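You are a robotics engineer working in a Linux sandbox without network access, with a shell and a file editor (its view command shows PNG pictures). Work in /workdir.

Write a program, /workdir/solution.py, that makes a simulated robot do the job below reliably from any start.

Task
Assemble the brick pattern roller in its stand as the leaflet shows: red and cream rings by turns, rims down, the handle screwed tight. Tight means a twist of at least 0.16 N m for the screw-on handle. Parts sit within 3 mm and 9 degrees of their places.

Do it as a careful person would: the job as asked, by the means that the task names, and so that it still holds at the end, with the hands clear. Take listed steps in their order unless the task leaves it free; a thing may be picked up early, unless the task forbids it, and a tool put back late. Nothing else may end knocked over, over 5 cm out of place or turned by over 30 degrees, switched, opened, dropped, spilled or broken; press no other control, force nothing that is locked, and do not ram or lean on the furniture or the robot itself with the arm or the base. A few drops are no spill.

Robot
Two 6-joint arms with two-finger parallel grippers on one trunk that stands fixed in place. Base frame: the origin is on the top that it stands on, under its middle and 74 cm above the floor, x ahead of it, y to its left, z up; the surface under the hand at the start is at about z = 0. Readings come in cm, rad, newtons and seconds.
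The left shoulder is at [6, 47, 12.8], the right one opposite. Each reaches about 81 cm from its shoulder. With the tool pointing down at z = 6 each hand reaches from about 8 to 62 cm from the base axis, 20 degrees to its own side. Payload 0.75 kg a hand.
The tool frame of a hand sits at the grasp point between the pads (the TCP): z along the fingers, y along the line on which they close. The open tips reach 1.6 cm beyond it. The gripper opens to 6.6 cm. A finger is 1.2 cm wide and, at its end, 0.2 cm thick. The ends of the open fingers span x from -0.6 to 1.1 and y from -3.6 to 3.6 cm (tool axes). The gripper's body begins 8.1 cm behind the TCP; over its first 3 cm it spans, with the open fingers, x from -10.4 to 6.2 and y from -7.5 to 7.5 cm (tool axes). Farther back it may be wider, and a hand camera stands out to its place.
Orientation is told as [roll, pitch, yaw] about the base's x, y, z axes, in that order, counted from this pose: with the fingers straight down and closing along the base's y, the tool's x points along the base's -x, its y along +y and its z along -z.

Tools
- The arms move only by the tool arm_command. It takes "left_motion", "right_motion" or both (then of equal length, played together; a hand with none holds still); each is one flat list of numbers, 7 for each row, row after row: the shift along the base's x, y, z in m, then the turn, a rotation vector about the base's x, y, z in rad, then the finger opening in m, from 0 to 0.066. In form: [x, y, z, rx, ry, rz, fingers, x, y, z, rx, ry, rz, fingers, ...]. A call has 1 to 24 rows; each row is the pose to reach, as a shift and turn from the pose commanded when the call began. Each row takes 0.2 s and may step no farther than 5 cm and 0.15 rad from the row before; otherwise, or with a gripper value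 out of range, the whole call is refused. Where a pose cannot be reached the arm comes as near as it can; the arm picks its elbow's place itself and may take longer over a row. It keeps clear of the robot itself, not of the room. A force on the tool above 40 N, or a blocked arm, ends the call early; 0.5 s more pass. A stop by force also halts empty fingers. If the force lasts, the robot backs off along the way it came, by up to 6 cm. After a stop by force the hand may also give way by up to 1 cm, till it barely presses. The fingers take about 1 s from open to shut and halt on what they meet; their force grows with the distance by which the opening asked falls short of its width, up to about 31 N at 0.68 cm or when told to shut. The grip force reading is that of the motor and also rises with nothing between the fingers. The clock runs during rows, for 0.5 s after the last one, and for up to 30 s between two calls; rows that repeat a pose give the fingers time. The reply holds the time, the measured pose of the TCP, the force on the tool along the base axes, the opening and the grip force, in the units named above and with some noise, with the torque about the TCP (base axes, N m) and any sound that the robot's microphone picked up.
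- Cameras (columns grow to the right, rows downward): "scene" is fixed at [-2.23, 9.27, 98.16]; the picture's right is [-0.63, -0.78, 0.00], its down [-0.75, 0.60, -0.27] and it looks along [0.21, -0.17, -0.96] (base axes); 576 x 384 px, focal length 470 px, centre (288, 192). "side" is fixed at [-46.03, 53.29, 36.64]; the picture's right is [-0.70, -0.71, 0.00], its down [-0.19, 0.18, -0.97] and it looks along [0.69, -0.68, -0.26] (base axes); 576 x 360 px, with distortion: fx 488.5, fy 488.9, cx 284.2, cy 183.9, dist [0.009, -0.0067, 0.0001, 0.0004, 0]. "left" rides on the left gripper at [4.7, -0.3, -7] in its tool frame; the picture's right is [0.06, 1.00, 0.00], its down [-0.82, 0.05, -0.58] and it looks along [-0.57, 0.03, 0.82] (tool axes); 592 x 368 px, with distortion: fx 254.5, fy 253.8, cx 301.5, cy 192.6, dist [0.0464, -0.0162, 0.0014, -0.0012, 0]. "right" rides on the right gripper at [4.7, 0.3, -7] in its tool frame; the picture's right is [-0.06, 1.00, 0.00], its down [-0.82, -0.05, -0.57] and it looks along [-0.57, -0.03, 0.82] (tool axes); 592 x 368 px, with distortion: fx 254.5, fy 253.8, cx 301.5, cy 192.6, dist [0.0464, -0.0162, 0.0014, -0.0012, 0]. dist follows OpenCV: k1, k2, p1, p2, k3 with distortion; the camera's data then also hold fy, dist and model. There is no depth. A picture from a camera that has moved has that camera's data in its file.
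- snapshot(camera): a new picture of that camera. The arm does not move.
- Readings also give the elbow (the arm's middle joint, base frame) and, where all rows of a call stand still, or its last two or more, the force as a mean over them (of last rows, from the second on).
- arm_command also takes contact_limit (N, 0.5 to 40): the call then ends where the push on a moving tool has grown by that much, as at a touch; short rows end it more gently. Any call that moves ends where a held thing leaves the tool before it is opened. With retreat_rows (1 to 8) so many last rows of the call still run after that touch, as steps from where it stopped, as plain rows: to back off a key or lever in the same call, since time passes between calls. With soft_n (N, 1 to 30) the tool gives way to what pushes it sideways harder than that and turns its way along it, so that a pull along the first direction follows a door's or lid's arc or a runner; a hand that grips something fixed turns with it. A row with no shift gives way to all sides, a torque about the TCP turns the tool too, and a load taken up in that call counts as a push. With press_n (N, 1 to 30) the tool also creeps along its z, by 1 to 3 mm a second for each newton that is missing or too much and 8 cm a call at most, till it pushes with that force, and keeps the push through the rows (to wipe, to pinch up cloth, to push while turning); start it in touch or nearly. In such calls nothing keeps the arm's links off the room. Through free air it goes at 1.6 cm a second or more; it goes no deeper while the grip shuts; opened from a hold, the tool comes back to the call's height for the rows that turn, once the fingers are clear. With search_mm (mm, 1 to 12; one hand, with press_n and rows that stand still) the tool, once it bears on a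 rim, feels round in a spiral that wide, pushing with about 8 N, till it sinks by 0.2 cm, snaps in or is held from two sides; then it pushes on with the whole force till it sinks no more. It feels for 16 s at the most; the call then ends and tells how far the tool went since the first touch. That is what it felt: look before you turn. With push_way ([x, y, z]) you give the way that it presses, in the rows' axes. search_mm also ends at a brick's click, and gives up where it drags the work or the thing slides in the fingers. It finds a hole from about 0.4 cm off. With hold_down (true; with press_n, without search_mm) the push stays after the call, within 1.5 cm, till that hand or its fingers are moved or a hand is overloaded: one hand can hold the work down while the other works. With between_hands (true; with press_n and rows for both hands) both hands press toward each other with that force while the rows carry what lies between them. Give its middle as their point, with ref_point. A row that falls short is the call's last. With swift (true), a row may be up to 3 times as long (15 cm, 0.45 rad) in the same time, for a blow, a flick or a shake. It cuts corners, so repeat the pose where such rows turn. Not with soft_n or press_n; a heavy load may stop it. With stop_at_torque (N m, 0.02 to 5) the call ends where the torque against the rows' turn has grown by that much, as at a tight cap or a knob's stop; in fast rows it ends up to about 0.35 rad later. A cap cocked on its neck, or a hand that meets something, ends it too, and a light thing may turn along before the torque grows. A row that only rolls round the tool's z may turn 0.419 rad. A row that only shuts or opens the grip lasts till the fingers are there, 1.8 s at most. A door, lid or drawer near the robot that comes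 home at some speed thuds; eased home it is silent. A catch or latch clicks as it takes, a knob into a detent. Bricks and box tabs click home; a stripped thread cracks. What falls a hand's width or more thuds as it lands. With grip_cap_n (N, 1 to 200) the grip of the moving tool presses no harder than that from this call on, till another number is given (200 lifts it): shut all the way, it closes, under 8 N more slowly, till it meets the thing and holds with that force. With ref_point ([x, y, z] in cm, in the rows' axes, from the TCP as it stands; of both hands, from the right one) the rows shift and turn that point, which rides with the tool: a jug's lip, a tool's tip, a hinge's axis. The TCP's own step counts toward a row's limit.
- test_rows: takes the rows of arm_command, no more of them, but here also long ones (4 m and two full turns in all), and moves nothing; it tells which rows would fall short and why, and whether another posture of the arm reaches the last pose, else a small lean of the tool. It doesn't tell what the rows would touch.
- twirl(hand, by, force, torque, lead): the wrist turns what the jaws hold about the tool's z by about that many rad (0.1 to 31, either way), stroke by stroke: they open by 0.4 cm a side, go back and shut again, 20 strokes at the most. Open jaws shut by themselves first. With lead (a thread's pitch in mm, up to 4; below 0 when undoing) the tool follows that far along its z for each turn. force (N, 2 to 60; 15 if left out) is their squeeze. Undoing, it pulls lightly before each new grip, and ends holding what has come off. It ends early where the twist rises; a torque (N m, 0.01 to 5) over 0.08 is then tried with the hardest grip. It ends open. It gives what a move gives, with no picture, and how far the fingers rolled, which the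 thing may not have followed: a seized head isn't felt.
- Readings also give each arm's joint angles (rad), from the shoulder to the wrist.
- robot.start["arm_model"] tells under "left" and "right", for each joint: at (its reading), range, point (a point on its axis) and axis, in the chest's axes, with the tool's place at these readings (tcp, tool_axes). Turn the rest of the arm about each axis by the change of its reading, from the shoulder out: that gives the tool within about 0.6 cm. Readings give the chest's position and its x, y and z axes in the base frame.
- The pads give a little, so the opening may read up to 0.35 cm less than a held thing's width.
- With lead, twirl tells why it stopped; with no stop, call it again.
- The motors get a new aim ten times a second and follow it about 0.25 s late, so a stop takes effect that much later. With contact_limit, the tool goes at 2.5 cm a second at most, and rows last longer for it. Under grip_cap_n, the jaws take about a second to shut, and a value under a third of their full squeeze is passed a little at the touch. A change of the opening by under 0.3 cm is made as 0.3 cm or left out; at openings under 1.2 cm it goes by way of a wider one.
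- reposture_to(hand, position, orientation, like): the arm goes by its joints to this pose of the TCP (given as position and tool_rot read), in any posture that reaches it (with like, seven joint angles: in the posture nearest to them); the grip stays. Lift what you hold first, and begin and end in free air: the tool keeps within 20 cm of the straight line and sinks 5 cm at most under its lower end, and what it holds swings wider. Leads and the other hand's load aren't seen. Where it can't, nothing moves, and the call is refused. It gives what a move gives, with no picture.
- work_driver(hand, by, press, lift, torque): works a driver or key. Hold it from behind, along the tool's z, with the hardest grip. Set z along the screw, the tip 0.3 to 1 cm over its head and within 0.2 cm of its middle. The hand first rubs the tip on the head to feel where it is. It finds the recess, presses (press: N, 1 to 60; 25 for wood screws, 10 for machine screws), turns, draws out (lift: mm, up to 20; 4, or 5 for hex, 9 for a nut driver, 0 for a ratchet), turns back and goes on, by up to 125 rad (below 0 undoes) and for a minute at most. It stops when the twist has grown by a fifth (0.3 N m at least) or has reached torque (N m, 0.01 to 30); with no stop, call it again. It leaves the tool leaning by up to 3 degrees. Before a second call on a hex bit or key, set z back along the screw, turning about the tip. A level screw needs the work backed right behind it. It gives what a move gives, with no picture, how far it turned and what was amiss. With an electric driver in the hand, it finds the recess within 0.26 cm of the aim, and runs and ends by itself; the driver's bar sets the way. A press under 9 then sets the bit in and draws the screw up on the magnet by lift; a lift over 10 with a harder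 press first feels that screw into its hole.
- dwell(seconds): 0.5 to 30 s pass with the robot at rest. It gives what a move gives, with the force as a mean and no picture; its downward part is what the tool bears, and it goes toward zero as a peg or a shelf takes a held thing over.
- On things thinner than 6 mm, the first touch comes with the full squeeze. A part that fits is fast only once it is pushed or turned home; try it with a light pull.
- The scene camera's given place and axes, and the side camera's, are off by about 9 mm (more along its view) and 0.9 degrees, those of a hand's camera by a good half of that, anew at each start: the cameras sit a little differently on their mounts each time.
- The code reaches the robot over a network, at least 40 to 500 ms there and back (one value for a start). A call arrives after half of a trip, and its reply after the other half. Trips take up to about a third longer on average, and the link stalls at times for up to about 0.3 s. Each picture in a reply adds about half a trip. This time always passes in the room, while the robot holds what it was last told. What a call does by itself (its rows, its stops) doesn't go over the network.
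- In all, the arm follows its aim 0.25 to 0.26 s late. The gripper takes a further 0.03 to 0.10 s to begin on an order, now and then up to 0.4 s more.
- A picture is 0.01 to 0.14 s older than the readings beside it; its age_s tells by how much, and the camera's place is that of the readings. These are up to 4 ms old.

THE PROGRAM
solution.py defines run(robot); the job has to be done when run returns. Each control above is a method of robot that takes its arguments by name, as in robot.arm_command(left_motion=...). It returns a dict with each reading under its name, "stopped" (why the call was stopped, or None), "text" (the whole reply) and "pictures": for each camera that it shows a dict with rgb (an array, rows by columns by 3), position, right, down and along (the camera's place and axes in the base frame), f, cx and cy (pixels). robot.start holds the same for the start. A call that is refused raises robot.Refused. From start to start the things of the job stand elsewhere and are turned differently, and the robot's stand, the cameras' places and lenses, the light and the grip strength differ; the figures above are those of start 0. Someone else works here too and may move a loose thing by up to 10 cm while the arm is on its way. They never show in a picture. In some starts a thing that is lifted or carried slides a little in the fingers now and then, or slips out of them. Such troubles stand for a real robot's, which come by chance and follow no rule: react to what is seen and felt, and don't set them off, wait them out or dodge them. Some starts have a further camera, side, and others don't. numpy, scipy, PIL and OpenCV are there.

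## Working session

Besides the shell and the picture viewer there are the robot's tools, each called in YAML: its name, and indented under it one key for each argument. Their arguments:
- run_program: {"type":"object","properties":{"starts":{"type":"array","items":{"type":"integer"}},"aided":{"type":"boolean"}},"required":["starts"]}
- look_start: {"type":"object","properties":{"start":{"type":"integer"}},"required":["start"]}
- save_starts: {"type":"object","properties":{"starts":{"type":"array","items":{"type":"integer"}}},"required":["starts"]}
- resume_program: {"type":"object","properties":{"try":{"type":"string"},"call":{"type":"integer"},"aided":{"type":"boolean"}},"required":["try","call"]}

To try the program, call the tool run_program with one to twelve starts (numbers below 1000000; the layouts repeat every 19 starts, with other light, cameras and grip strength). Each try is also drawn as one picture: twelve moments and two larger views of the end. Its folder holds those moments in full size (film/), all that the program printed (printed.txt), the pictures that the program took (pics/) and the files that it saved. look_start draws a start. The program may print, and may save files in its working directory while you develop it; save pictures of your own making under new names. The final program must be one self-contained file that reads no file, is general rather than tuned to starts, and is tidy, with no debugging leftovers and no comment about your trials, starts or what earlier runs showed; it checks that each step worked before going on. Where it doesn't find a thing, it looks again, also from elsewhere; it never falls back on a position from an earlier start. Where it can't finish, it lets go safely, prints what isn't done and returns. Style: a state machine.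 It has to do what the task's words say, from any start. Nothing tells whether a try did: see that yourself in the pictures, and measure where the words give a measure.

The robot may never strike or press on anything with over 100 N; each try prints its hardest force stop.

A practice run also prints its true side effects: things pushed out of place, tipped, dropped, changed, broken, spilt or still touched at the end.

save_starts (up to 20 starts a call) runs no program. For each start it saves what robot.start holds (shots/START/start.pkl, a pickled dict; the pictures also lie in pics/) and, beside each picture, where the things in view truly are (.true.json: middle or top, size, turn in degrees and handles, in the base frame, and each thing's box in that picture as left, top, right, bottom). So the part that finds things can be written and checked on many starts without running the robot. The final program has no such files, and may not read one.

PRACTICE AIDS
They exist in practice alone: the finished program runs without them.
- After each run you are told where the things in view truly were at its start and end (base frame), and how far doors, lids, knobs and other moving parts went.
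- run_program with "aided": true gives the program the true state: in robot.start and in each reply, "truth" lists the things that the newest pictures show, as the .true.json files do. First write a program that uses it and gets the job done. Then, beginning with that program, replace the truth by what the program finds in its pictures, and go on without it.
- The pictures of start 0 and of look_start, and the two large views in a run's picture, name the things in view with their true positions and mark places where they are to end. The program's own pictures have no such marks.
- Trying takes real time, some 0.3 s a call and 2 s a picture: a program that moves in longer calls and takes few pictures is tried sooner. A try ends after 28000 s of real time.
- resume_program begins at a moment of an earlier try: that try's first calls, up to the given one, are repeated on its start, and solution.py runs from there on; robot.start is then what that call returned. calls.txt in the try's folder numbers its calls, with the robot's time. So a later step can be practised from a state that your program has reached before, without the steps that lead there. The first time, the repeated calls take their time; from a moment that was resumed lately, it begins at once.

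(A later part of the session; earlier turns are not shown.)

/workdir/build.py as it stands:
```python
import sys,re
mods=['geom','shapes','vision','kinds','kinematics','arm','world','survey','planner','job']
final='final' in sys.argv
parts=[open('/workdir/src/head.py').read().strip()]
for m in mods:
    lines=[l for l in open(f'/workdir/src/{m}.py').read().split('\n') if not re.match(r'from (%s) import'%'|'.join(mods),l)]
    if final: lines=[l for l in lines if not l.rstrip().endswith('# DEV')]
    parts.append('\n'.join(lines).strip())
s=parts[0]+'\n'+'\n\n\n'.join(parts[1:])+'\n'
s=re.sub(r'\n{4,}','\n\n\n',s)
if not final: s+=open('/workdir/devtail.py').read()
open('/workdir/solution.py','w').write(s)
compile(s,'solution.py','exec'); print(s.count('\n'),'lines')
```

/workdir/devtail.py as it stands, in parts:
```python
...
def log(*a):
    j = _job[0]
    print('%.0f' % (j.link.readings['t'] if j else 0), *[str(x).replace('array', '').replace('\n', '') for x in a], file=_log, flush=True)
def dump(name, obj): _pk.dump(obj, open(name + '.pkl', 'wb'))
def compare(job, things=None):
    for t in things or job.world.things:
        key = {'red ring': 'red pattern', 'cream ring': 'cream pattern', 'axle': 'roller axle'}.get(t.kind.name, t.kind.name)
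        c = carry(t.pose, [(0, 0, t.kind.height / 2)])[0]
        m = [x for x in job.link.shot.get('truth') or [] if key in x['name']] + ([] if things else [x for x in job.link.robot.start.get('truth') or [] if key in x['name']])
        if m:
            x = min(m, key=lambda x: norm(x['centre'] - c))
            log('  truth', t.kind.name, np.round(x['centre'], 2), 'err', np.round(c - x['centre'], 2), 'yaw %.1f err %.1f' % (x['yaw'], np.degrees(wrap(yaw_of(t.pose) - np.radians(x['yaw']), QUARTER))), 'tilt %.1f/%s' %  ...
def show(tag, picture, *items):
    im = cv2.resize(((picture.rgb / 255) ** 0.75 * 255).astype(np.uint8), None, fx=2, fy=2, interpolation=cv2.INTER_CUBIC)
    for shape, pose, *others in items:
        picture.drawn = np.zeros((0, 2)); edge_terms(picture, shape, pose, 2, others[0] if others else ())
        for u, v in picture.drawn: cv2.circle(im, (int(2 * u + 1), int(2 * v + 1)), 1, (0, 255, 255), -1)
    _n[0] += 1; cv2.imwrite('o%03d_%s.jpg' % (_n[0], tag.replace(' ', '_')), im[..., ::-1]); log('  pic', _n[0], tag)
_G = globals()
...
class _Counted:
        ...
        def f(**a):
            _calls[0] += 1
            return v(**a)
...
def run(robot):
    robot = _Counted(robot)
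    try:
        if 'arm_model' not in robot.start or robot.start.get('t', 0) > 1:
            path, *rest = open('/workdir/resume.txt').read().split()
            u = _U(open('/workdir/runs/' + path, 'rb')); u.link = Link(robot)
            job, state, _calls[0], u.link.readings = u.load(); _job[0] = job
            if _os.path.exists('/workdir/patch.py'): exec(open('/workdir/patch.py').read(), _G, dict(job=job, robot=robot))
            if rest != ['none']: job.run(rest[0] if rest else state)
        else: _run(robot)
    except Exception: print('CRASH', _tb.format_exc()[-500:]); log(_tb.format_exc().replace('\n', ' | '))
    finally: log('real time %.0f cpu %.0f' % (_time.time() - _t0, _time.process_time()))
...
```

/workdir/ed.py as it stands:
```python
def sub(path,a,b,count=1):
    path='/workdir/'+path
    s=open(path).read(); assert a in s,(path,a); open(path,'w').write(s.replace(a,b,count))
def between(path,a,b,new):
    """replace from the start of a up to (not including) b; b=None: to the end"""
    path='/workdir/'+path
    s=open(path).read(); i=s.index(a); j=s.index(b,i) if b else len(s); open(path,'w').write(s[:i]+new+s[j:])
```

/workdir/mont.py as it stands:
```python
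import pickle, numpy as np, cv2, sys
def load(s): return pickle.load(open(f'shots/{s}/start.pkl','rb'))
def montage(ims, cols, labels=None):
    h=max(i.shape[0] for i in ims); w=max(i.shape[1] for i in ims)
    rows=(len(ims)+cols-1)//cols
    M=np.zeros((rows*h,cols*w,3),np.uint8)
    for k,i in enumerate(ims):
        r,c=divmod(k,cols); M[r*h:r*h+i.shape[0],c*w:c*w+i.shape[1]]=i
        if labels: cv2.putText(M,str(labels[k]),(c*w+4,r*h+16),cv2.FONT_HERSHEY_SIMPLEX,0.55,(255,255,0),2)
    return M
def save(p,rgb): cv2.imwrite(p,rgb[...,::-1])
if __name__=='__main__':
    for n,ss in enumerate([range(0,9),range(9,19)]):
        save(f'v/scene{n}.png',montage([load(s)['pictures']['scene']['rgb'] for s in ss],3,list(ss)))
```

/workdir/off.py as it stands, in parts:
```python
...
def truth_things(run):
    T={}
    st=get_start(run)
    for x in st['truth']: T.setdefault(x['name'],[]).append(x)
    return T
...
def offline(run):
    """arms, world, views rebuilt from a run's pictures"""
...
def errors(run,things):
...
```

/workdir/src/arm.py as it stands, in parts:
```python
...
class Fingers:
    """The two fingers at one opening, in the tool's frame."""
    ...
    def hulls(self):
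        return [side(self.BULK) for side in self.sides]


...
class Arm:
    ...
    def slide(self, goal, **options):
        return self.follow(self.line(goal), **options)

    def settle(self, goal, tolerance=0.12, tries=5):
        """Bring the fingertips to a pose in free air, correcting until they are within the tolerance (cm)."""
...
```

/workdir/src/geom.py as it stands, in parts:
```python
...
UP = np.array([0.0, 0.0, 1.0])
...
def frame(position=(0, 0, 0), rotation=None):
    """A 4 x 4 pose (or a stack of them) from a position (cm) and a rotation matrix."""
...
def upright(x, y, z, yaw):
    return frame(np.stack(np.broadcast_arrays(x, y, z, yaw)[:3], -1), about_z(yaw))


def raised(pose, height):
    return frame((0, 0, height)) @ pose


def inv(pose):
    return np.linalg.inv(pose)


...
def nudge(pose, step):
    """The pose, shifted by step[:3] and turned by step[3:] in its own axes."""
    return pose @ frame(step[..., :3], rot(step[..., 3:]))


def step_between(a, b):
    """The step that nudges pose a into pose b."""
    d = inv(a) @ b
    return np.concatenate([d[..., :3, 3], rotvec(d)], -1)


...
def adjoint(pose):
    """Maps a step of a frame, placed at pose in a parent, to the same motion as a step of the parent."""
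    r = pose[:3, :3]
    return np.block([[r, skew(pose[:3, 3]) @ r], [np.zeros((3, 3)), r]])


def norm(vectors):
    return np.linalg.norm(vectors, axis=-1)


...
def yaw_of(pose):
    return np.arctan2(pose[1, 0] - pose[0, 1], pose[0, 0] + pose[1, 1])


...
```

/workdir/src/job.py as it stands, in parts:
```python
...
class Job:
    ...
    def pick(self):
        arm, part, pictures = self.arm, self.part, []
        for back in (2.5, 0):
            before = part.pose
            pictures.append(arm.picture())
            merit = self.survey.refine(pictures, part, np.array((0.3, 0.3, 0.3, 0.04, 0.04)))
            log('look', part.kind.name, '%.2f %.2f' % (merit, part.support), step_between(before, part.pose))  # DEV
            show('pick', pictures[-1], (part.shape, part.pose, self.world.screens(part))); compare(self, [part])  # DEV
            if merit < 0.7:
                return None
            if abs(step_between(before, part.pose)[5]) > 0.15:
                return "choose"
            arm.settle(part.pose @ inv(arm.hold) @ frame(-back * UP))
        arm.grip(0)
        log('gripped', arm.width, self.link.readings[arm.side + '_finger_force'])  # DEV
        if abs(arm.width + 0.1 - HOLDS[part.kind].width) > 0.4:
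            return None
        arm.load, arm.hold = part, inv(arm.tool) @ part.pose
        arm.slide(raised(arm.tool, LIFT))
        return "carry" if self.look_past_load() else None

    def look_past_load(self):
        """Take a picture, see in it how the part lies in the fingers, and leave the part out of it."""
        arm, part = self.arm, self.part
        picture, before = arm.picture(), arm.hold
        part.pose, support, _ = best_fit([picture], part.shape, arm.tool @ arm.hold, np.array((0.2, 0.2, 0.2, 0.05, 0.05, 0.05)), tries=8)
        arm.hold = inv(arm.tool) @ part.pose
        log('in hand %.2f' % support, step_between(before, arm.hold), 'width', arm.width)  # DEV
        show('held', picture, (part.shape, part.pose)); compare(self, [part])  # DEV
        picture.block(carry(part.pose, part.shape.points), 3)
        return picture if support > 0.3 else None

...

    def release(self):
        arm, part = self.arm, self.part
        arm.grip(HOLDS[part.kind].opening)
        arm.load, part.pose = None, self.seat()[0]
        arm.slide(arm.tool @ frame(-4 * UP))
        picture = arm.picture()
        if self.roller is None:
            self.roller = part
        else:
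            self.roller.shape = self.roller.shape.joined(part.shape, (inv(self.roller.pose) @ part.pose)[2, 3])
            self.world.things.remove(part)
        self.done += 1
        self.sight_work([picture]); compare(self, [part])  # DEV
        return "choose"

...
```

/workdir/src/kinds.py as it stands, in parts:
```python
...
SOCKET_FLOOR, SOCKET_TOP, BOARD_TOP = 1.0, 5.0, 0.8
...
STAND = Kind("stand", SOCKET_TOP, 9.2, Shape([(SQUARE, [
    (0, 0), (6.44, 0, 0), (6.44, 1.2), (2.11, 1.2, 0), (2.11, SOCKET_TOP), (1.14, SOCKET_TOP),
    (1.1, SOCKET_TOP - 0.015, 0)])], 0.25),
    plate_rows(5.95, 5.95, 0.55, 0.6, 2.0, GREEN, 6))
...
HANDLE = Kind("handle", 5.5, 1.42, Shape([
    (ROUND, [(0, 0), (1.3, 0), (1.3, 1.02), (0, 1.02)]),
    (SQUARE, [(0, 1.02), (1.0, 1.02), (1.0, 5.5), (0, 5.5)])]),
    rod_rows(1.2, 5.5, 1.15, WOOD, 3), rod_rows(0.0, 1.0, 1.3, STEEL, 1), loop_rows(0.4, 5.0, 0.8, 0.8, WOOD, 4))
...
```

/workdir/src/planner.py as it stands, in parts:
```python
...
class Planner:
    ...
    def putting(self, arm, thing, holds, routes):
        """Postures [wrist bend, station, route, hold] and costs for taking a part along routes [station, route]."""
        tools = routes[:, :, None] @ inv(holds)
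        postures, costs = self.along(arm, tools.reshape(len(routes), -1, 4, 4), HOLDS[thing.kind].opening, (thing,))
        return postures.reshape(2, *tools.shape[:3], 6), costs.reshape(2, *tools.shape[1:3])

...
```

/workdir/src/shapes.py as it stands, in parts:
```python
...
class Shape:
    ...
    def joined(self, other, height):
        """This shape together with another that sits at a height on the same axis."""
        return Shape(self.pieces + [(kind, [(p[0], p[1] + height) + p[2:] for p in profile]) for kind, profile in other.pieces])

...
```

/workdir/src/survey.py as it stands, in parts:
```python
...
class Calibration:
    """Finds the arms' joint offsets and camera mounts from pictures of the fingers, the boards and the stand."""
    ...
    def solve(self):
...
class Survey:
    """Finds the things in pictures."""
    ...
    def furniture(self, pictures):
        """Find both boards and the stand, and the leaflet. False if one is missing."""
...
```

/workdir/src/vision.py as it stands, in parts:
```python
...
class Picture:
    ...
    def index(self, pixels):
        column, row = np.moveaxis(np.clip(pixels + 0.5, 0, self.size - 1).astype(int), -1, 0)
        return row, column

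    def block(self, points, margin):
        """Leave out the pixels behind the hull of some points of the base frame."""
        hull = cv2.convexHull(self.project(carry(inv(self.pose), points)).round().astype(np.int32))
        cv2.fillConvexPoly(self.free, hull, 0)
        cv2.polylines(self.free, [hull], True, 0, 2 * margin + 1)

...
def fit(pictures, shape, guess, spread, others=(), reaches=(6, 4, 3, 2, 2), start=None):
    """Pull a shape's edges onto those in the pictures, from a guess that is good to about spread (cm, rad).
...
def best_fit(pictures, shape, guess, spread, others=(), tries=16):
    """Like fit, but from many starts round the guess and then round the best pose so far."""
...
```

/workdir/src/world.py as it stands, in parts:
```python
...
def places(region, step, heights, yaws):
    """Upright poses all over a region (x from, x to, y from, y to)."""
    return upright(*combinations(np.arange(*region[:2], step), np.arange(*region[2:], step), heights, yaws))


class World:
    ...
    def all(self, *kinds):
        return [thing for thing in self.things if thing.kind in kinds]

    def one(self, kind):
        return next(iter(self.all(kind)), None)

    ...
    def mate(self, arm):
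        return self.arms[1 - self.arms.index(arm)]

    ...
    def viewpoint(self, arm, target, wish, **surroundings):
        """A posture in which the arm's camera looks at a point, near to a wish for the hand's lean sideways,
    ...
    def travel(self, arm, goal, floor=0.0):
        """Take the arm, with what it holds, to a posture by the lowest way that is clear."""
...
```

```bash
cd /workdir && grep -v "miss \|travel" runs/015_start0/log.txt | cut -c1-260 | tail -75; ls runs/015_start0; head -5 runs/015_start0/calls.txt | cut -c1-200; tail -3 runs/015_start0/calls.txt | cut -c1-200
```

```text
4 waist limit 1.33 left hand would fall short: row 12, 13, 14, 15, 16, 17, 18, 19, 20, 21, 22, 23, 24 (row 12: the arm would meet the robot's body; short by 0.6 cm and 0.035 rad; no clear posture reaches the last pose f
8 waist limit 1.33 right hand would fall short: row 12, 13, 14, 15, 16, 17, 18, 19, 20, 21, 22, 23, 24 (row 12: the arm would meet the robot's body; short by 0.7 cm and 0.035 rad; no clear posture reaches the last pose 
8 board [(1.42, ([ 19.926, -24.359])), (1.24, ([19.239, 15.443])), (0.52, ([12.57 , 15.357])), (0.47, ([ 10.557, -24.39 ])), (0.29, ([ 3.354, 16.017]))]
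8 stand [(1.35, ([17.307, -3.08 ])), (0.91, ([ 7.645, 42.414])), (1.12, ([17.31 , -3.075])), (0.61, ([50.492, 17.405])), (0.48, ([13.808, -3.512]))]
8 leaflet [(2.32, ([ 44.675, -10.249,  12.894])), (0.93, ([ 53.04 , -27.443,  14.161])), (0.95, ([63.075, -9.61 , 13.252])), (0.85, ([ 64.634, -22.51 ,  13.02 ]))]
84 fingers left [0.93, 0.93, 0.93, 0.93] 0.95 [ 0.27   0.417 -0.542]
84 fingers right [0.93, 0.93, 0.94, 0.93] 0.95 [-0.589  0.357  0.066]
84 calibration [3, 3, 2, 2, 3, 3, 3, 3, 3, 3, 3, 2, 2, 3, 3, 3, 3, 3] [0.7 1.4 1.3 1.8 2.9 0.1 0.9 2.8 0.8 1.1 0.8 2.6 1.3 1.2 4.5 1.4 1.6 2.4 1.4 1.5 2.7 0.9 0.5 3.5 1.4 1.2 2.5 1.3 0.5 2.3 1.3 1.1 2.6 1.5 1.2 0.3 1.4 1.  1.2 3.7 1.8 2.  2.6 1.8 1.6 1.8 0.9 1
84 leaflet [(2.4, ([44.036, -9.708, 13.475])), (1.27, ([43.553,  4.528, 13.598])), (0.93, ([ 43.906, -26.968,  13.475])), (0.72, ([40.029, 22.166, 13.827]))]
84 holder [0.44, 0.18, 0.27, 0.2]
84   part * end disc 1.49 0.76 [ 10.9 -18.8   0.7] 1
84   part * end disc 1.45 0.71 [ 25.  -19.    0.7] 2
84   part * cream ring 1.42 0.65 [27.6 21.2  1.1] 1
84   part * red ring 1.38 0.66 [20.6 25.   1. ] 3
84   part * red ring 1.37 0.66 [10.6 21.2  0.8] 1
84   part * red ring 1.37 0.67 [ 8.2 13.5  0.9] 1
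84   part  red ring 1.35 0.66 [20.7 25.6  0.2] 6
84   part * axle 1.14 0.69 [ 24.9 -27.5   1.1] 0
84   part  axle 1.14 0.69 [ 24.9 -27.5   1.1] 0
84   part * cream ring 1.30 0.57 [25.9 13.1  0.7] 3
84   part  red ring 1.27 0.61 [ 8.2 13.5  0.8] 1
84   part * cream ring 1.26 0.56 [17.2 12.2  0.7] 2
84   part  red ring 1.11 0.59 [ 9.6 21.2 -0.2] 4
84   part * handle 1.08 0.63 [ 10.8 -28.    0.6] 3
84   truth board [ 19.5 -23.5   1.9] err [-0.59  0.07 -1.51] yaw -90.0 err -0.2 tilt 0.1/0
84   truth board [19.5 16.5  0.4] err [-0.46  0.2   0.03] yaw -90.0 err -0.3 tilt 0.1/0
84   truth stand [17.3 -2.1  2.5] err [-0.58  0.14 -0.2 ] yaw -89.0 err 0.1 tilt 0.2/0
84   truth leaflet [46.6 -9.7 13.3] err [-2.56 -0.01  0.18] yaw -89.0 err -0.6 tilt 60.1/0
84   truth end disc [ 11.5 -19.    1.3] err [-0.61  0.16 -0.2 ] yaw -90.0 err -1.1 tilt 1.2/0
84   truth end disc [ 25.5 -19.    1.3] err [-0.5   0.02 -0.12] yaw -90.0 err -4.4 tilt 2.2/0
84   truth cream ring [28.  21.   1.4] err [-0.43  0.21  0.23] yaw -90.0 err -0.4 tilt 1.1/0
84   truth red ring [20.9 24.8  1.4] err [-0.35  0.2   0.19] yaw -85.0 err -2.0 tilt 2.9/0
84   truth red ring [11.  21.   1.4] err [-0.35  0.23 -0.04] yaw -90.0 err -1.2 tilt 0.7/0
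84   truth red ring [ 8.7 13.3  1.4] err [-0.46  0.19  0.04] yaw 76.0 err -0.6 tilt 1.0/0
84   truth axle [ 25.5 -27.5   8.3] err [-0.54  0.01  0.14] yaw -90.0 err -0.2 tilt 0.1/0
84   truth cream ring [26.3 12.9  1.4] err [-0.45  0.2  -0.15] yaw -59.0 err -1.5 tilt 2.6/0
84   truth cream ring [17.7 12.   1.4] err [-0.49  0.18 -0.2 ] yaw 1.0 err -0.8 tilt 2.5/0
84   truth handle [ 11.5 -28.    3.6] err [-0.59  0.06 -0.26] yaw -90.0 err -0.6 tilt 2.5/0
84 STATE choose call 45 done 0
84 plan axle 5.101397245235456 right [ 24.946 -27.493   1.141] [ 0.428 -0.482  2.238  0.422  1.225 -1.252]
118 STATE pick call 46 done 0
118 look axle 1.26 0.77 [ 0.177 -0.157  0.08   0.002 -0.001  0.008]
118   pic 1 pick
118   truth axle [ 25.5 -27.5   8.3] err [-0.37 -0.17  0.22] yaw -90.0 err 0.3 tilt 0.2/0
121 settle right 1 [ 0.007 -0.058 -0.072  0.001 -0.007  0.003]
121 look axle 1.15 0.67 [ 0.063  0.121 -0.022  0.002 -0.003 -0.009]
121   pic 2 pick
121   truth axle [ 25.5 -27.5   8.3] err [-0.32 -0.06  0.2 ] yaw -90.0 err -0.2 tilt 0.3/0
123 settle right 1 [-0.061 -0.074 -0.046 -0.002  0.001  0.001]
126 gripped 1.35 31.3
128 in hand 0.76 [-0.045  0.04  -0.139 -0.004 -0.009 -0.006] width 1.35
128   pic 3 held
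128   truth axle [ 25.3 -27.5  12.8] err [-0.3  -0.02  0.06] yaw -90.0 err -0.0 tilt 0.8/1
128 STATE carry call 54 done 0
128 route 0.6367843615871064
133 STATE insert call 55 done 0
133 in hand 0.75 [-0.007 -0.006  0.023  0.002  0.001 -0.007] width 1.35
133   pic 4 held
133   truth axle [17.  -2.1 14.9] err [-0.21  0.09 -0.11] yaw 1.0 err -0.8 tilt 0.6/1
133 stand 0.88 [ 0.078 -0.135 -0.288  0.007 -0.001  0.01 ]
133   pic 5 work
133   truth stand [17.3 -2.1  2.5] err [-0.5  -0.02 -0.49] yaw -89.0 err 0.7 tilt 0.3/0
138 settle right 4 [-0.011  0.029 -0.003 -0.005 -0.    -0.   ]
138 in hand 0.76 [ 0.    -0.022 -0.026 -0.006 -0.     0.007] width 1.35
138   pic 6 held
138   truth axle [17.  -2.3 12.7] err [-0.23  0.19 -0.12] yaw 2.0 err -0.1 tilt 0.7/0
138 stand 0.89 [-0.027  0.189 -0.042  0.004  0.001 -0.002]
138   pic 7 work
138   truth stand [17.3 -2.1  2.5] err [-0.53  0.16 -0.53] yaw -89.0 err 0.6 tilt 0.5/0
141 settle right 2 [ 0.008  0.047  0.028 -0.006 -0.003 -0.002]
143   lower 3.7 [ 0.207 -0.021  4.374  0.008 -0.012 -0.007] [5.3, 9.7, 13.8]
143 in hand 0.75 [-0.18   0.008  0.008  0.     0.017  0.002] width 1.35
143   pic 8 held
143   truth axle [17.1 -2.1 12.3] err [-0.27  0.15 -0.15] yaw 1.0 err 0.3 tilt 0.5/1
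143 real time 95 cpu 43
calls.txt
ck000.pkl
ck045.pkl
ck046.pkl
ck054.pkl
ck055.pkl
film
film.png
log.txt
o001_pick.jpg
o002_pick.jpg
o003_held.jpg
o004_held.jpg
o005_work.jpg
o006_held.jpg
o007_work.jpg
o008_held.jpg
pics
printed.txt
solution.py
survey.pkl
1 1.4 s arm_command
2 3.7 s reposture_to
3 4.1 s test_rows
4 5.7 s arm_command
5 7.9 s reposture_to
63 141.4 s arm_command
64 142.6 s arm_command
65 143.0 s snapshot
```

```bash
cd /workdir && cat > m.py <<'EOF'
"""montage of a run's overlay pictures: m.py run n n n... [-c cols] [-s scale]"""
import sys,glob,cv2,numpy as np
from mont import montage
a=sys.argv[1:]; cols=2; sc=0.6
if '-c' in a: i=a.index('-c'); cols=int(a[i+1]); del a[i:i+2]
if '-s' in a: i=a.index('-s'); sc=float(a[i+1]); del a[i:i+2]
run=glob.glob('runs/'+a[0]+'*')[0]
fs=[glob.glob(f'{run}/o{int(n):03d}_*.jpg')[0] for n in a[1:]]
cv2.imwrite('v/m.png',montage([cv2.resize(cv2.imread(f),None,fx=sc,fy=sc,interpolation=cv2.INTER_AREA) for f in fs],cols,[f.split('/')[-1][:-4] for f in fs]))
EOF
python m.py 015_start0 2 4 5 7; grep "calibration" runs/015_start0/log.txt | cut -c1-900
```

```text
84 calibration [3, 3, 2, 2, 3, 3, 3, 3, 3, 3, 3, 2, 2, 3, 3, 3, 3, 3] [0.7 1.4 1.3 1.8 2.9 0.1 0.9 2.8 0.8 1.1 0.8 2.6 1.3 1.2 4.5 1.4 1.6 2.4 1.4 1.5 2.7 0.9 0.5 3.5 1.4 1.2 2.5 1.3 0.5 2.3 1.3 1.1 2.6 1.5 1.2 0.3 1.4 1.  1.2 3.7 1.8 2.  2.6 1.8 1.6 1.8 0.9 1.7 4.4 1.2 1.4 2.8] [ 0.019  0.013 -0.013 -0.047  0.027  0.053 -0.45  -0.127  0.583 -0.002  0.002  0.    -0.006  0.004 -0.006  0.008  0.024  0.039 -0.343 -0.432 -0.38  -0.001 -0.003  0.003 -1.001  0.946 -0.011 -0.001  0.001 -0.02  -0.188  1.263  0.032  0.002  0.001 -0.016 -0.544  1.131 -0.198 -0.003 -0.    -0.02 ]
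```

View /workdir/v/m.png

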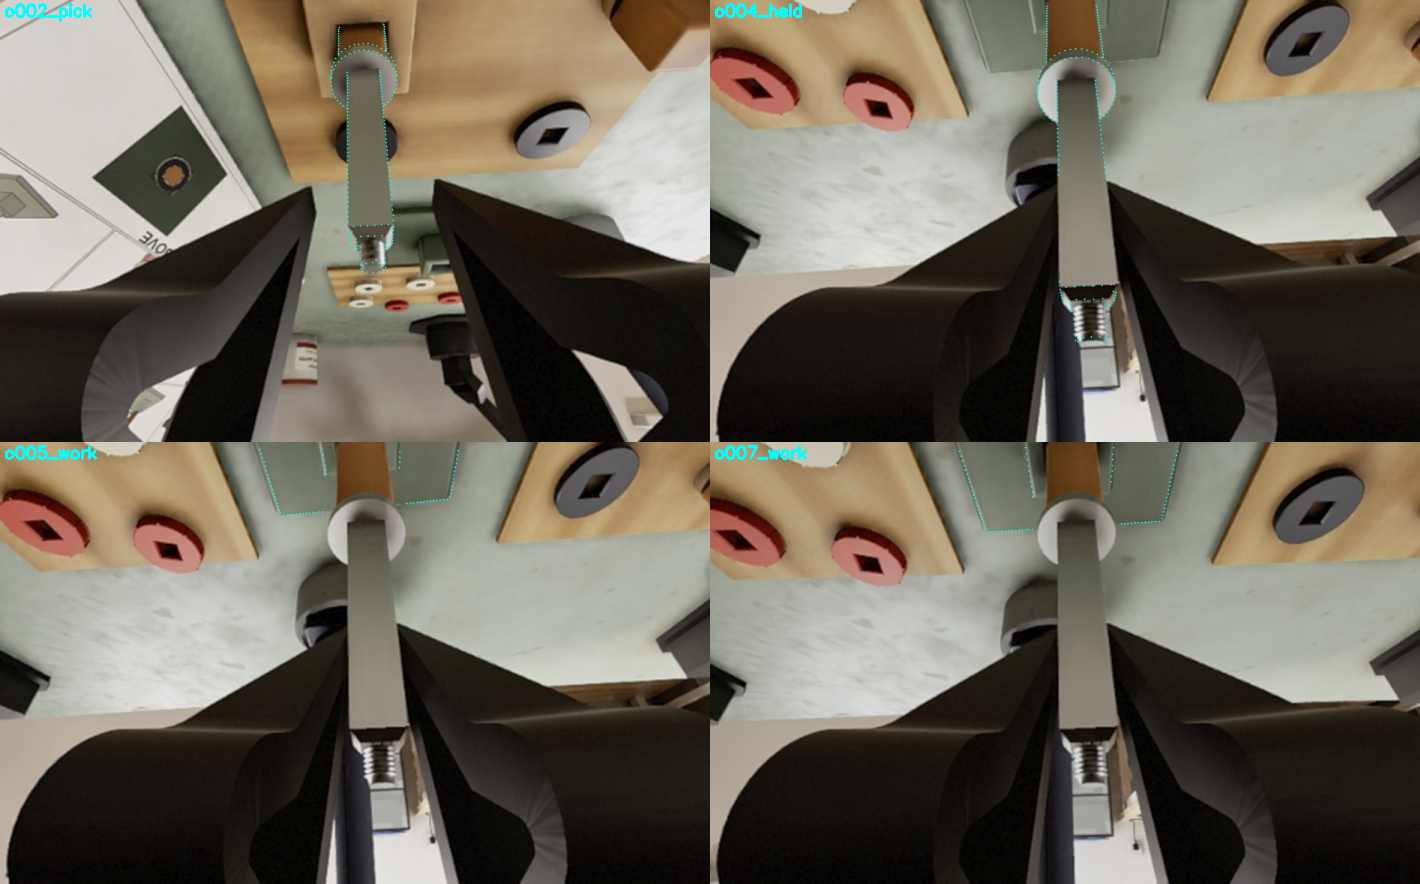

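```bash
cd /workdir && python - <<'EOF'
from ed import *
between('src/job.py','    def look_past_load(self):','    def release(self):','''    def look_at_load(self):
        """Take a picture and see in it how the part lies in the fingers. None if it doesn't show the part."""
        arm, part = self.arm, self.part
        picture, before = arm.picture(), arm.hold
        part.pose, support, _ = best_fit([picture], part.shape, arm.tool @ arm.hold, np.array((0.2, 0.2, 0.2, 0.05, 0.05, 0.05)), tries=8)
        arm.hold = inv(arm.tool) @ part.pose
        log('in hand %.2f' % support, step_between(before, arm.hold), 'width', arm.width)  # DEV
        return picture if support > 0.3 else None

    def carry(self):
        arm, watcher = self.arm, self.world.mate(self.arm)
        routes = self.routes(self.part.kind)
        postures, costs = self.planner.putting(arm, self.part, arm.hold[None], routes)
        costs[int(arm.posture[4] > 0)] += 1.5
        bend, route, _ = np.unravel_index(costs.argmin(), costs.shape)
        log('route', costs.min())  # DEV
        if not np.isfinite(costs.min()):
            return None
        seat, clear = self.seat()
        self.turn = yaw_of(inv(seat) @ routes[1, route])
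        if not self.world.travel(arm, postures[bend, 0, route, 0]):
            return None
        posture = self.world.viewpoint(watcher, raised(seat, clear - 1)[:3, 3], (0, 0.8, 0, 17), other=postures[bend, :, route, 0])
        return "insert" if posture is not None and self.world.travel(watcher, posture) else None

    def sight(self, picture):
        """The step from the mouth of the work to the held part as one picture shows it, and its information."""
        stand, part, (seat, clear) = self.world.one(STAND), self.part, self.seat()
        work, loose = self.roller or stand, np.array((0.4, 0.4, 0.4, 0.02, 0.02, 0.03))
        whole = stand.shape.joined(self.roller.shape, SOCKET_FLOOR) if self.roller else stand.shape
        pose, support, information = best_fit([picture], whole, stand.pose, loose, [(part.shape, part.pose)], 8)
        shown = [(stand.shape, pose, [(part.shape, part.pose)] + [(work.shape, work.pose)] * (work is not stand))]  # DEV
        if self.roller:
            pose, _, information = fit([picture], work.shape, pose @ frame(SOCKET_FLOOR * UP), (0.1, 0.1, 0.1, 0.015, 0.015, 0.03),
                                       [(stand.shape, pose), (part.shape, part.pose)])
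            shown.append((work.shape, pose, [(part.shape, part.pose)]))  # DEV
        held, borne, own = best_fit([picture], part.shape, pose @ inv(work.pose) @ part.pose, loose, [(work.shape, pose)], 6)
        mouth = pose @ inv(work.pose) @ seat @ upright(0, 0, clear, self.turn)
        to_mouth, ray = adjoint(inv(mouth) @ pose), np.r_[(inv(mouth) @ picture.pose)[:3, 3], 0, 0, 0]
        scatter = (np.linalg.inv(own) + to_mouth @ np.linalg.inv(information) @ to_mouth.T + np.outer(ray, ray) * 0.02 ** 2
                   + np.diag(np.repeat((0.03, 0.006), 3) ** 2))
        log('  sight %.2f %.2f' % (support, borne), step_between(mouth, held), np.sqrt(np.diag(scatter)), 'moved', step_between(work.pose, pose))  # DEV
        show('sight', picture, *shown, (part.shape, held, [(work.shape, pose)]))  # DEV
        return step_between(mouth, held), np.linalg.inv(scatter) * (min(support, borne) > 0.3)

    def sight_work(self):
        """Place the work anew by how both hands' cameras show it beside the held part. False if they don't."""
        own = self.look_at_load()
        if own is None:
            return False
        other = self.world.mate(self.arm).picture()
        for hull in Fingers(self.arm.width).hulls():
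            other.block(carry(self.arm.tool, hull), 3)
        sights = [self.sight(picture) for picture in (own, other)]
        if not any(information.any() for _, information in sights):
            return False
        step = np.linalg.solve(sum(information for _, information in sights), sum(information @ step for step, information in sights))
        seat, clear = self.seat()
        shift = self.part.pose @ inv(nudge(seat @ upright(0, 0, clear, self.turn), step))
        for thing in self.world.all(STAND) + [self.roller] * bool(self.roller):
            thing.pose = shift @ thing.pose
        log('fused', step); compare(self, [self.part, self.roller or self.world.one(STAND)])  # DEV
        return True

    def tool_at(self, height):
        return self.seat()[0] @ upright(0, 0, height, self.turn) @ inv(self.arm.hold)

    def offset(self):
        """Where the held part is from its seat, in the seat's axes."""
        return step_between(self.seat()[0] @ upright(0, 0, 0, self.turn), self.arm.tool @ self.arm.hold)

    def insert(self):
        arm, clear = self.arm, self.seat()[1]
        for gap in (0.6, 0.3):
            if not self.sight_work():
                return None
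            arm.settle(self.tool_at(clear + gap), 0.08)
        self.sight_work()  # DEV
        if self.part.kind is HANDLE: return "screw"
        for height in np.r_[clear - np.array([0.3, 0.8, 1.4]), np.arange(clear - 2.5, 0.5, -1.5), 0].clip(0):
            arm.slide(self.tool_at(height), free=False)
            log('  lower %.1f' % height, self.offset(), self.link.readings[arm.side + '_wrist_force'])  # DEV
            if self.offset()[2] > height + 0.6:
                self.sight_work()  # DEV
                return None
        return "release"

''')
sub('src/job.py','self.look_past_load()','self.look_at_load()')
sub('src/job.py','''        picture = arm.picture()
        if self.roller is None''','''        picture = self.world.mate(arm).picture()  # DEV
        if self.roller is None''')
sub('src/job.py','self.sight_work([picture]); compare(self, [part])',"show('done', picture, (self.roller.shape, self.roller.pose)); compare(self, [part])")
EOF
python build.py; echo 015_start0/ck054.pkl > resume.txt
python - <<'EOF'
import re
s=open('/workdir/devtail.py').read()
s=s.replace("if 'arm_model' not in robot.start or robot.start.get('t', 0) > 1:","if robot.start.get('t', 9) > 1:")
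open('/workdir/devtail.py','w').write(s)
EOF
python build.py
```

```text
1433 lines
1433 lines
```

resume_program:
  try: "015_start0"
  call: 54
  aided: true

```text
start 0: the program ran to its end; ended at 162 s after 22 calls; force stops 0; side effects: rol axle is still touched; picture: runs/016_start0/film.png
truly, at the start (base frame, cm): roller stand middle [17.3, -2.1, 2.5], turned -89.0 degrees; roller axle middle [25.5, -27.5, 8.3], turned -90.0 degrees; end disc middle [11.5, -19.0, 1.3], turned -90.0 degrees; red pattern ring middle [11.0, 21.0, 1.4], turned -90.0 degrees; cream pattern ring middle [17.7, 12.0, 1.4], turned 1.0 degrees; red pattern ring middle [8.7, 13.3, 1.4], turned 76.0 degrees; cream pattern ring middle [28.0, 21.0, 1.4], turned -90.0 degrees; red pattern ring middle [20.9, 24.8, 1.4], turned -85.0 degrees; cream pattern ring middle [26.3, 12.9, 1.4], turned -59.0 degrees; end disc middle [25.5, -19.0, 1.3], turned -90.0 degrees; screw-on handle middle [11.5, -28.0, 3.6], turned -90.0 degrees; roller leaflet middle [46.6, -9.7, 13.3], turned -89.0 degrees; ring parts board middle [19.5, 16.5, 0.4], turned -90.0 degrees; axle parts board middle [19.5, -23.5, 1.9], turned -90.0 degrees; grey trial tile middle [51.0, -41.5, 0.4], turned -99.0 degrees
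truly, at the end (base frame, cm): roller stand middle [17.3, -2.1, 2.5], turned -89.0 degrees; roller axle middle [18.2, -2.1, 12.3], turned 1.0 degrees; end disc middle [11.5, -19.0, 1.3], turned -90.0 degrees; red pattern ring middle [11.0, 21.0, 1.4], turned -90.0 degrees; cream pattern ring middle [17.7, 12.0, 1.4], turned 1.0 degrees; red pattern ring middle [8.7, 13.3, 1.4], turned 76.0 degrees; cream pattern ring middle [28.0, 21.0, 1.4], turned -90.0 degrees; red pattern ring middle [20.9, 24.8, 1.4], turned -85.0 degrees; cream pattern ring middle [26.3, 12.9, 1.4], turned -59.0 degrees; end disc middle [25.5, -19.0, 1.3], turned -90.0 degrees; screw-on handle middle [11.4, -28.0, 3.6], turned -90.0 degrees; ring parts board middle [19.5, 16.5, 0.4], turned -90.0 degrees; axle parts board middle [19.5, -23.5, 1.9], turned -90.0 degrees; roller leaflet middle [46.6, -9.7, 13.3], turned -89.0 degrees
```

```bash
cd /workdir && grep -v "miss \|pic " runs/016_start0/log.txt | cut -c1-260 | tail -45; python m.py 016_start0 1 2 5 6
```

```text
128 STATE carry call 54 done 0
128 route 0.6367843615871064
128 travel right height 0 margin 0.00 least 0.29 [ 1.172  0.493  1.032  0.403  1.797 -1.936]
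132 travel left height 36 margin -1.36 least 1.14 [ 1.203  0.074  2.485  2.554  0.487 -2.481]
142 STATE insert call 57 done 0
142 in hand 0.74 [-0.015 -0.007  0.014  0.     0.002 -0.006] width 1.35
142   sight 0.86 0.73 [ 0.     0.277  2.716 -0.005  0.02  -0.018] [0.044 0.159 0.382 0.01  0.007 0.013] moved [ 0.25  -0.017 -0.057  0.006  0.005  0.013]
142   sight 0.65 0.69 [-0.31   0.639  2.539  0.012  0.016  0.028] [0.357 0.074 0.053 0.007 0.017 0.021] moved [-0.121 -0.592  0.627 -0.026  0.013 -0.017]
142 fused [-0.037  0.604  2.508  0.006  0.016  0.003]
142   truth axle [17.  -2.  14.9] err [-0.27  0.11 -0.13] yaw 1.0 err -0.2 tilt 1.0/1
142   truth stand [17.3 -2.1  2.5] err [ 0.06  0.13 -0.04] yaw -89.0 err -0.4 tilt 0.3/0
150 settle right 5 [ 0.11   0.009  0.126 -0.002 -0.002 -0.001]
150 in hand 0.75 [ 0.004 -0.003  0.    -0.    -0.001  0.009] width 1.35
150   sight 0.87 0.75 [ 0.078 -0.119  0.669 -0.007  0.013 -0.002] [0.038 0.167 0.34  0.011 0.007 0.013] moved [-0.183  0.034  0.097  0.015  0.006  0.011]
150   sight 0.41 0.55 [ 0.074  0.947  0.801  0.015 -0.005  0.017] [0.354 0.082 0.053 0.007 0.017 0.012] moved [ 0.151 -0.159 -0.168 -0.008  0.002  0.017]
150 fused [0.011 0.625 0.666 0.001 0.005 0.01 ]
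150   truth axle [17.5 -2.1 13.2] err [-0.24  0.14 -0.18] yaw 1.0 err -0.0 tilt 0.4/0
150   truth stand [17.3 -2.1  2.5] err [0.67 0.17 0.06] yaw -89.0 err -0.6 tilt 0.6/0
155 settle right 3 [-0.003  0.006 -0.06  -0.003 -0.003  0.003]
155 in hand 0.77 [ 0.001 -0.005  0.002  0.    -0.    -0.   ] width 1.35
155   sight 0.87 0.73 [ 0.072 -0.368  0.015  0.031  0.009 -0.022] [0.037 0.196 0.334 0.016 0.007 0.014] moved [-0.814  0.007  0.031  0.01   0.013  0.015]
155   sight 0.36 0.35 [ 0.243  0.108  0.18  -0.021 -0.007 -0.014] [0.346 0.105 0.044 0.01  0.017 0.015] moved [-0.112  0.032  0.707 -0.026  0.03  -0.021]
155 fused [ 0.055  0.017  0.163 -0.021  0.006 -0.019]
155   truth axle [18.1 -2.1 12.7] err [-0.22  0.13 -0.09] yaw 0.0 err 0.5 tilt 0.9/1
155   truth stand [17.3 -2.1  2.5] err [0.66 0.2  0.15] yaw -89.0 err 0.6 tilt 1.1/0
158   lower 3.7 [-0.03   0.088  3.772 -0.001  0.     0.001] [0.0, 2.3, 2.1]
159   lower 3.2 [ 0.059  0.153  3.753  0.007 -0.005 -0.001] [2.9, 3.7, 10.4]
160   lower 2.6 [ 0.172  0.101  3.636  0.007 -0.011 -0.008] [4.2, 7.0, 18.0]
160 in hand 0.76 [-0.305 -0.045  0.001 -0.007  0.029 -0.01 ] width 1.35
160   sight 0.88 0.57 [ 0.027 -0.888  0.127 -0.023  0.01   0.001] [0.037 0.2   0.324 0.017 0.007 0.015] moved [-0.758 -0.168 -0.227 -0.005  0.006 -0.005]
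160   sight 0.36 0.76 [-0.526  0.268 -0.172  0.002  0.023  0.004] [0.368 0.092 0.053 0.007 0.016 0.013] moved [-0.343 -0.358  0.395 -0.044  0.001 -0.017]
160 fused [-0.017  0.238 -0.247 -0.012  0.011  0.011]
160   truth axle [18.2 -2.1 12.3] err [-0.21  0.04 -0.22] yaw 1.0 err -0.5 tilt 0.5/0
160   truth stand [17.3 -2.1  2.5] err [0.82 0.06 0.02] yaw -89.0 err -1.1 tilt 1.3/0
160 real time 44 cpu 2
```

View /workdir/v/m.png

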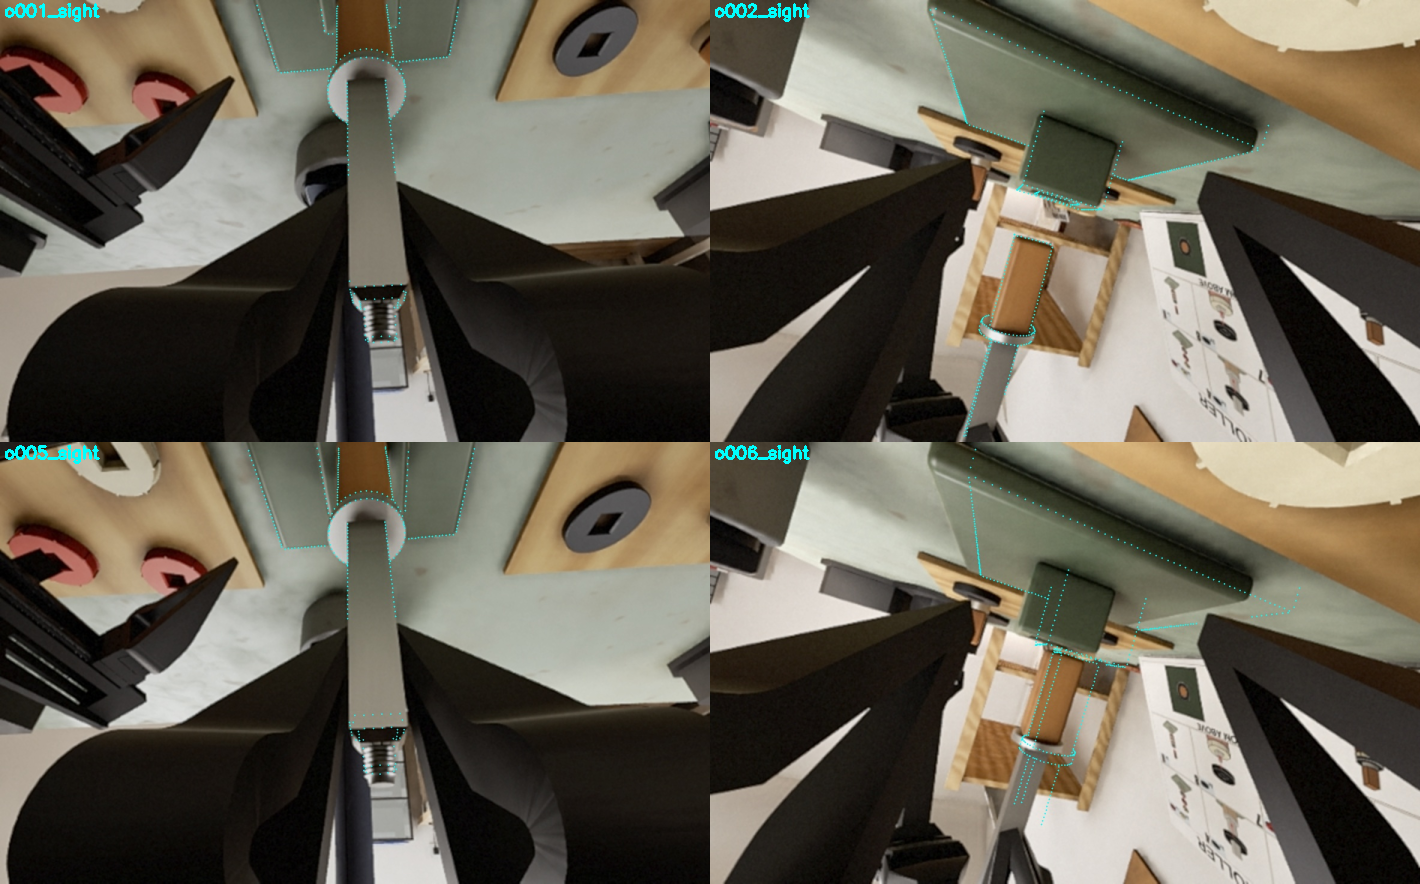

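```bash
cd /workdir && export OMP_NUM_THREADS=1 && cat > t6.py <<'EOF'
from off import *
for run in sys.argv[1:]:
    arms,W,views,scene=offline(run); S=Survey(W); S.furniture([scene])
    views=[v for a in arms for v in [w for w in views if w[0] is a][:9 if run>'015' else 7]]
    c=Calibration(W); ok=c.run(views); est=c.values.copy()
    print(run,ok,[np.round(e,2) for n,e,y,t in errors(run,c.marks)]); print(' est L',est[:12],'\n est R',est[12:24]); print(' rms',np.sqrt((c.errors**2).mean()))
    T=sum(truth_things(run).values(),[])
    for k,m in enumerate(c.marks):
        x=min([x for x in T if m.kind.name in x['name']],key=lambda x:norm(x['centre'][:2]-m.pose[:2,3]))
        c.places[k]=upright(*x['centre'][:2],0,yaw_of(m.pose))
    c.values[24:]=0; c.spread[24:]=np.tile([.04,.04,.03,.002,.002,.01],3); c.solve()
    print(' tru L',c.values[:12],'\n tru R',c.values[12:24]); print(' rms',np.sqrt((c.errors**2).mean()), np.round(c.values[24:].reshape(3,6)[:,:3],2).tolist())
EOF
python t6.py 015_start0 014_start206 014_start198 014_start201
```

```text
015_start0 True [array([-0.52,  0.06,  0.02]), array([-0.4 ,  0.2 ,  0.03]), array([-0.44,  0.13, -0.19])]
 est L [ 0.021  0.016 -0.016 -0.048  0.028  0.053 -0.449 -0.128  0.584 -0.003  0.002  0.   ] 
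 est R [-0.004  0.005 -0.007  0.007  0.027  0.039 -0.344 -0.438 -0.38  -0.002 -0.004  0.003]
 rms 1.8679819332705307
 tru L [ 0.015  0.023 -0.026 -0.049  0.03   0.049 -0.448 -0.127  0.585 -0.004  0.002  0.   ] 
 tru R [-0.014  0.007 -0.011  0.005  0.027  0.03  -0.347 -0.435 -0.38  -0.002 -0.004  0.003]
 rms 2.0634016757475857 [[-0.07, -0.03, 0.02], [0.0, 0.06, 0.03], [-0.02, 0.01, -0.07]]
014_start206 True [array([ 0.14, -0.05,  0.06]), array([ 0.86, -0.01,  0.01]), array([ 0.41,  0.1 , -0.1 ])]
 est L [ 0.03   0.002 -0.009 -0.055 -0.04  -0.033 -0.584  0.377  0.914 -0.007  0.005 -0.005] 
 est R [-0.049 -0.012 -0.005  0.111  0.023 -0.032  0.263 -0.11   0.424 -0.001  0.006 -0.005]
 rms 1.8950817713418426
 tru L [ 0.04  -0.005 -0.001 -0.05  -0.042 -0.016 -0.586  0.383  0.913 -0.004  0.004 -0.005] 
 tru R [-0.042 -0.016 -0.001  0.112  0.022 -0.035  0.262 -0.11   0.424 -0.001  0.006 -0.005]
 rms 2.2078305195199768 [[-0.05, -0.02, 0.02], [0.11, -0.0, 0.0], [-0.0, 0.04, -0.03]]
014_start198 True [array([0.17, 0.1 , 0.04]), array([-0.06,  0.21,  0.08]), array([ 0.06,  0.21, -0.19])]
 est L [ 0.015  0.008 -0.009 -0.054  0.007  0.017 -0.271 -0.     0.06   0.005  0.006  0.   ] 
 est R [ 0.023  0.008 -0.008 -0.031 -0.027 -0.031  0.504 -0.09  -0.802  0.001 -0.008  0.002]
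 rms 1.8642437171095114
 tru L [ 0.016  0.011 -0.014 -0.053  0.007  0.016 -0.269  0.001  0.061  0.005  0.005 -0.   ] 
 tru R [ 0.022  0.003 -0.003 -0.031 -0.027 -0.029  0.505 -0.091 -0.803  0.002 -0.008  0.002]
 rms 1.9969725330963277 [[0.03, -0.02, 0.02], [-0.03, 0.03, 0.03], [0.0, 0.02, -0.06]]
014_start201 True [array([ 0.32,  0.13, -0.01]), array([-0.01,  0.19,  0.04]), array([ 0.04,  0.25, -0.11])]
 est L [ 0.001  0.002 -0.007 -0.024  0.011  0.001  0.05   0.038  0.147 -0.001 -0.008  0.006] 
 est R [ 0.005  0.002 -0.006  0.022 -0.031  0.102  0.308 -0.323 -0.61  -0.006 -0.012  0.006]
 rms 1.5557117472542272
 tru L [ 0.003  0.006 -0.013 -0.023  0.012 -0.001  0.051  0.039  0.147 -0.001 -0.008  0.006] 
 tru R [ 0.006 -0.005  0.001  0.023 -0.03   0.107  0.308 -0.325 -0.611 -0.007 -0.011  0.006]
 rms 1.6651512921383398 [[0.06, -0.01, 0.01], [-0.02, 0.0, 0.02], [-0.02, 0.04, -0.04]]
```

```bash
cd /workdir && python - <<'EOF'
from ed import *
sub('src/job.py',"(0, 0.8, 0, 17), other=postures[bend, :, route, 0])","(0, 0.5, 0, 24), floor=7, other=postures[bend, :, route, 0])")
sub('src/job.py',"loose, [(part.shape, part.pose)], 8)","loose, [(part.shape, part.pose)])")
sub('devtail.py',"    _n[0] += 1; cv2.imwrite(","    if tag == 'sight': dump('s%03d' % (_n[0] + 1), dict(rgb=picture.rgb, pose=picture.pose, free=np.packbits(picture.free), f=picture.focal[0], fy=picture.focal[1], cx=picture.centre[0], cy=picture.centre[1], dist=picture.distortion, PIC=1, items=[(i[0].pieces, i[1]) for i in items]))\n    _n[0] += 1; cv2.imwrite(")
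EOF
python build.py
```

```text
1434 lines
```

resume_program:
  try: "015_start0"
  call: 54
  aided: true

```text
start 0: the program ran to its end; ended at 160 s after 23 calls; force stops 0; side effects: rol axle is still touched; picture: runs/017_start0/film.png
truly, at the start (base frame, cm): roller stand middle [17.3, -2.1, 2.5], turned -89.0 degrees; roller axle middle [25.5, -27.5, 8.3], turned -90.0 degrees; end disc middle [11.5, -19.0, 1.3], turned -90.0 degrees; red pattern ring middle [11.0, 21.0, 1.4], turned -90.0 degrees; cream pattern ring middle [17.7, 12.0, 1.4], turned 1.0 degrees; red pattern ring middle [8.7, 13.3, 1.4], turned 76.0 degrees; cream pattern ring middle [28.0, 21.0, 1.4], turned -90.0 degrees; red pattern ring middle [20.9, 24.8, 1.4], turned -85.0 degrees; cream pattern ring middle [26.3, 12.9, 1.4], turned -59.0 degrees; end disc middle [25.5, -19.0, 1.3], turned -90.0 degrees; screw-on handle middle [11.5, -28.0, 3.6], turned -90.0 degrees; roller leaflet middle [46.6, -9.7, 13.3], turned -89.0 degrees; ring parts board middle [19.5, 16.5, 0.4], turned -90.0 degrees; axle parts board middle [19.5, -23.5, 1.9], turned -90.0 degrees; grey trial tile middle [51.0, -41.5, 0.4], turned -99.0 degrees
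truly, at the end (base frame, cm): roller stand middle [17.3, -2.1, 2.5], turned -89.0 degrees; roller axle middle [17.3, -2.1, 10.9], turned 1.0 degrees; end disc middle [11.5, -19.0, 1.3], turned -90.0 degrees; red pattern ring middle [11.0, 21.0, 1.4], turned -90.0 degrees; cream pattern ring middle [17.7, 12.0, 1.4], turned 1.0 degrees; red pattern ring middle [8.7, 13.3, 1.4], turned 76.0 degrees; cream pattern ring middle [28.0, 21.0, 1.4], turned -90.0 degrees; red pattern ring middle [20.9, 24.8, 1.4], turned -85.0 degrees; cream pattern ring middle [26.3, 12.9, 1.4], turned -59.0 degrees; end disc middle [25.5, -19.0, 1.3], turned -90.0 degrees; screw-on handle middle [11.4, -28.0, 3.6], turned -90.0 degrees; ring parts board middle [19.5, 16.5, 0.4], turned -90.0 degrees; axle parts board middle [19.5, -23.5, 1.9], turned -90.0 degrees; roller leaflet middle [46.6, -9.7, 13.3], turned -89.0 degrees
```

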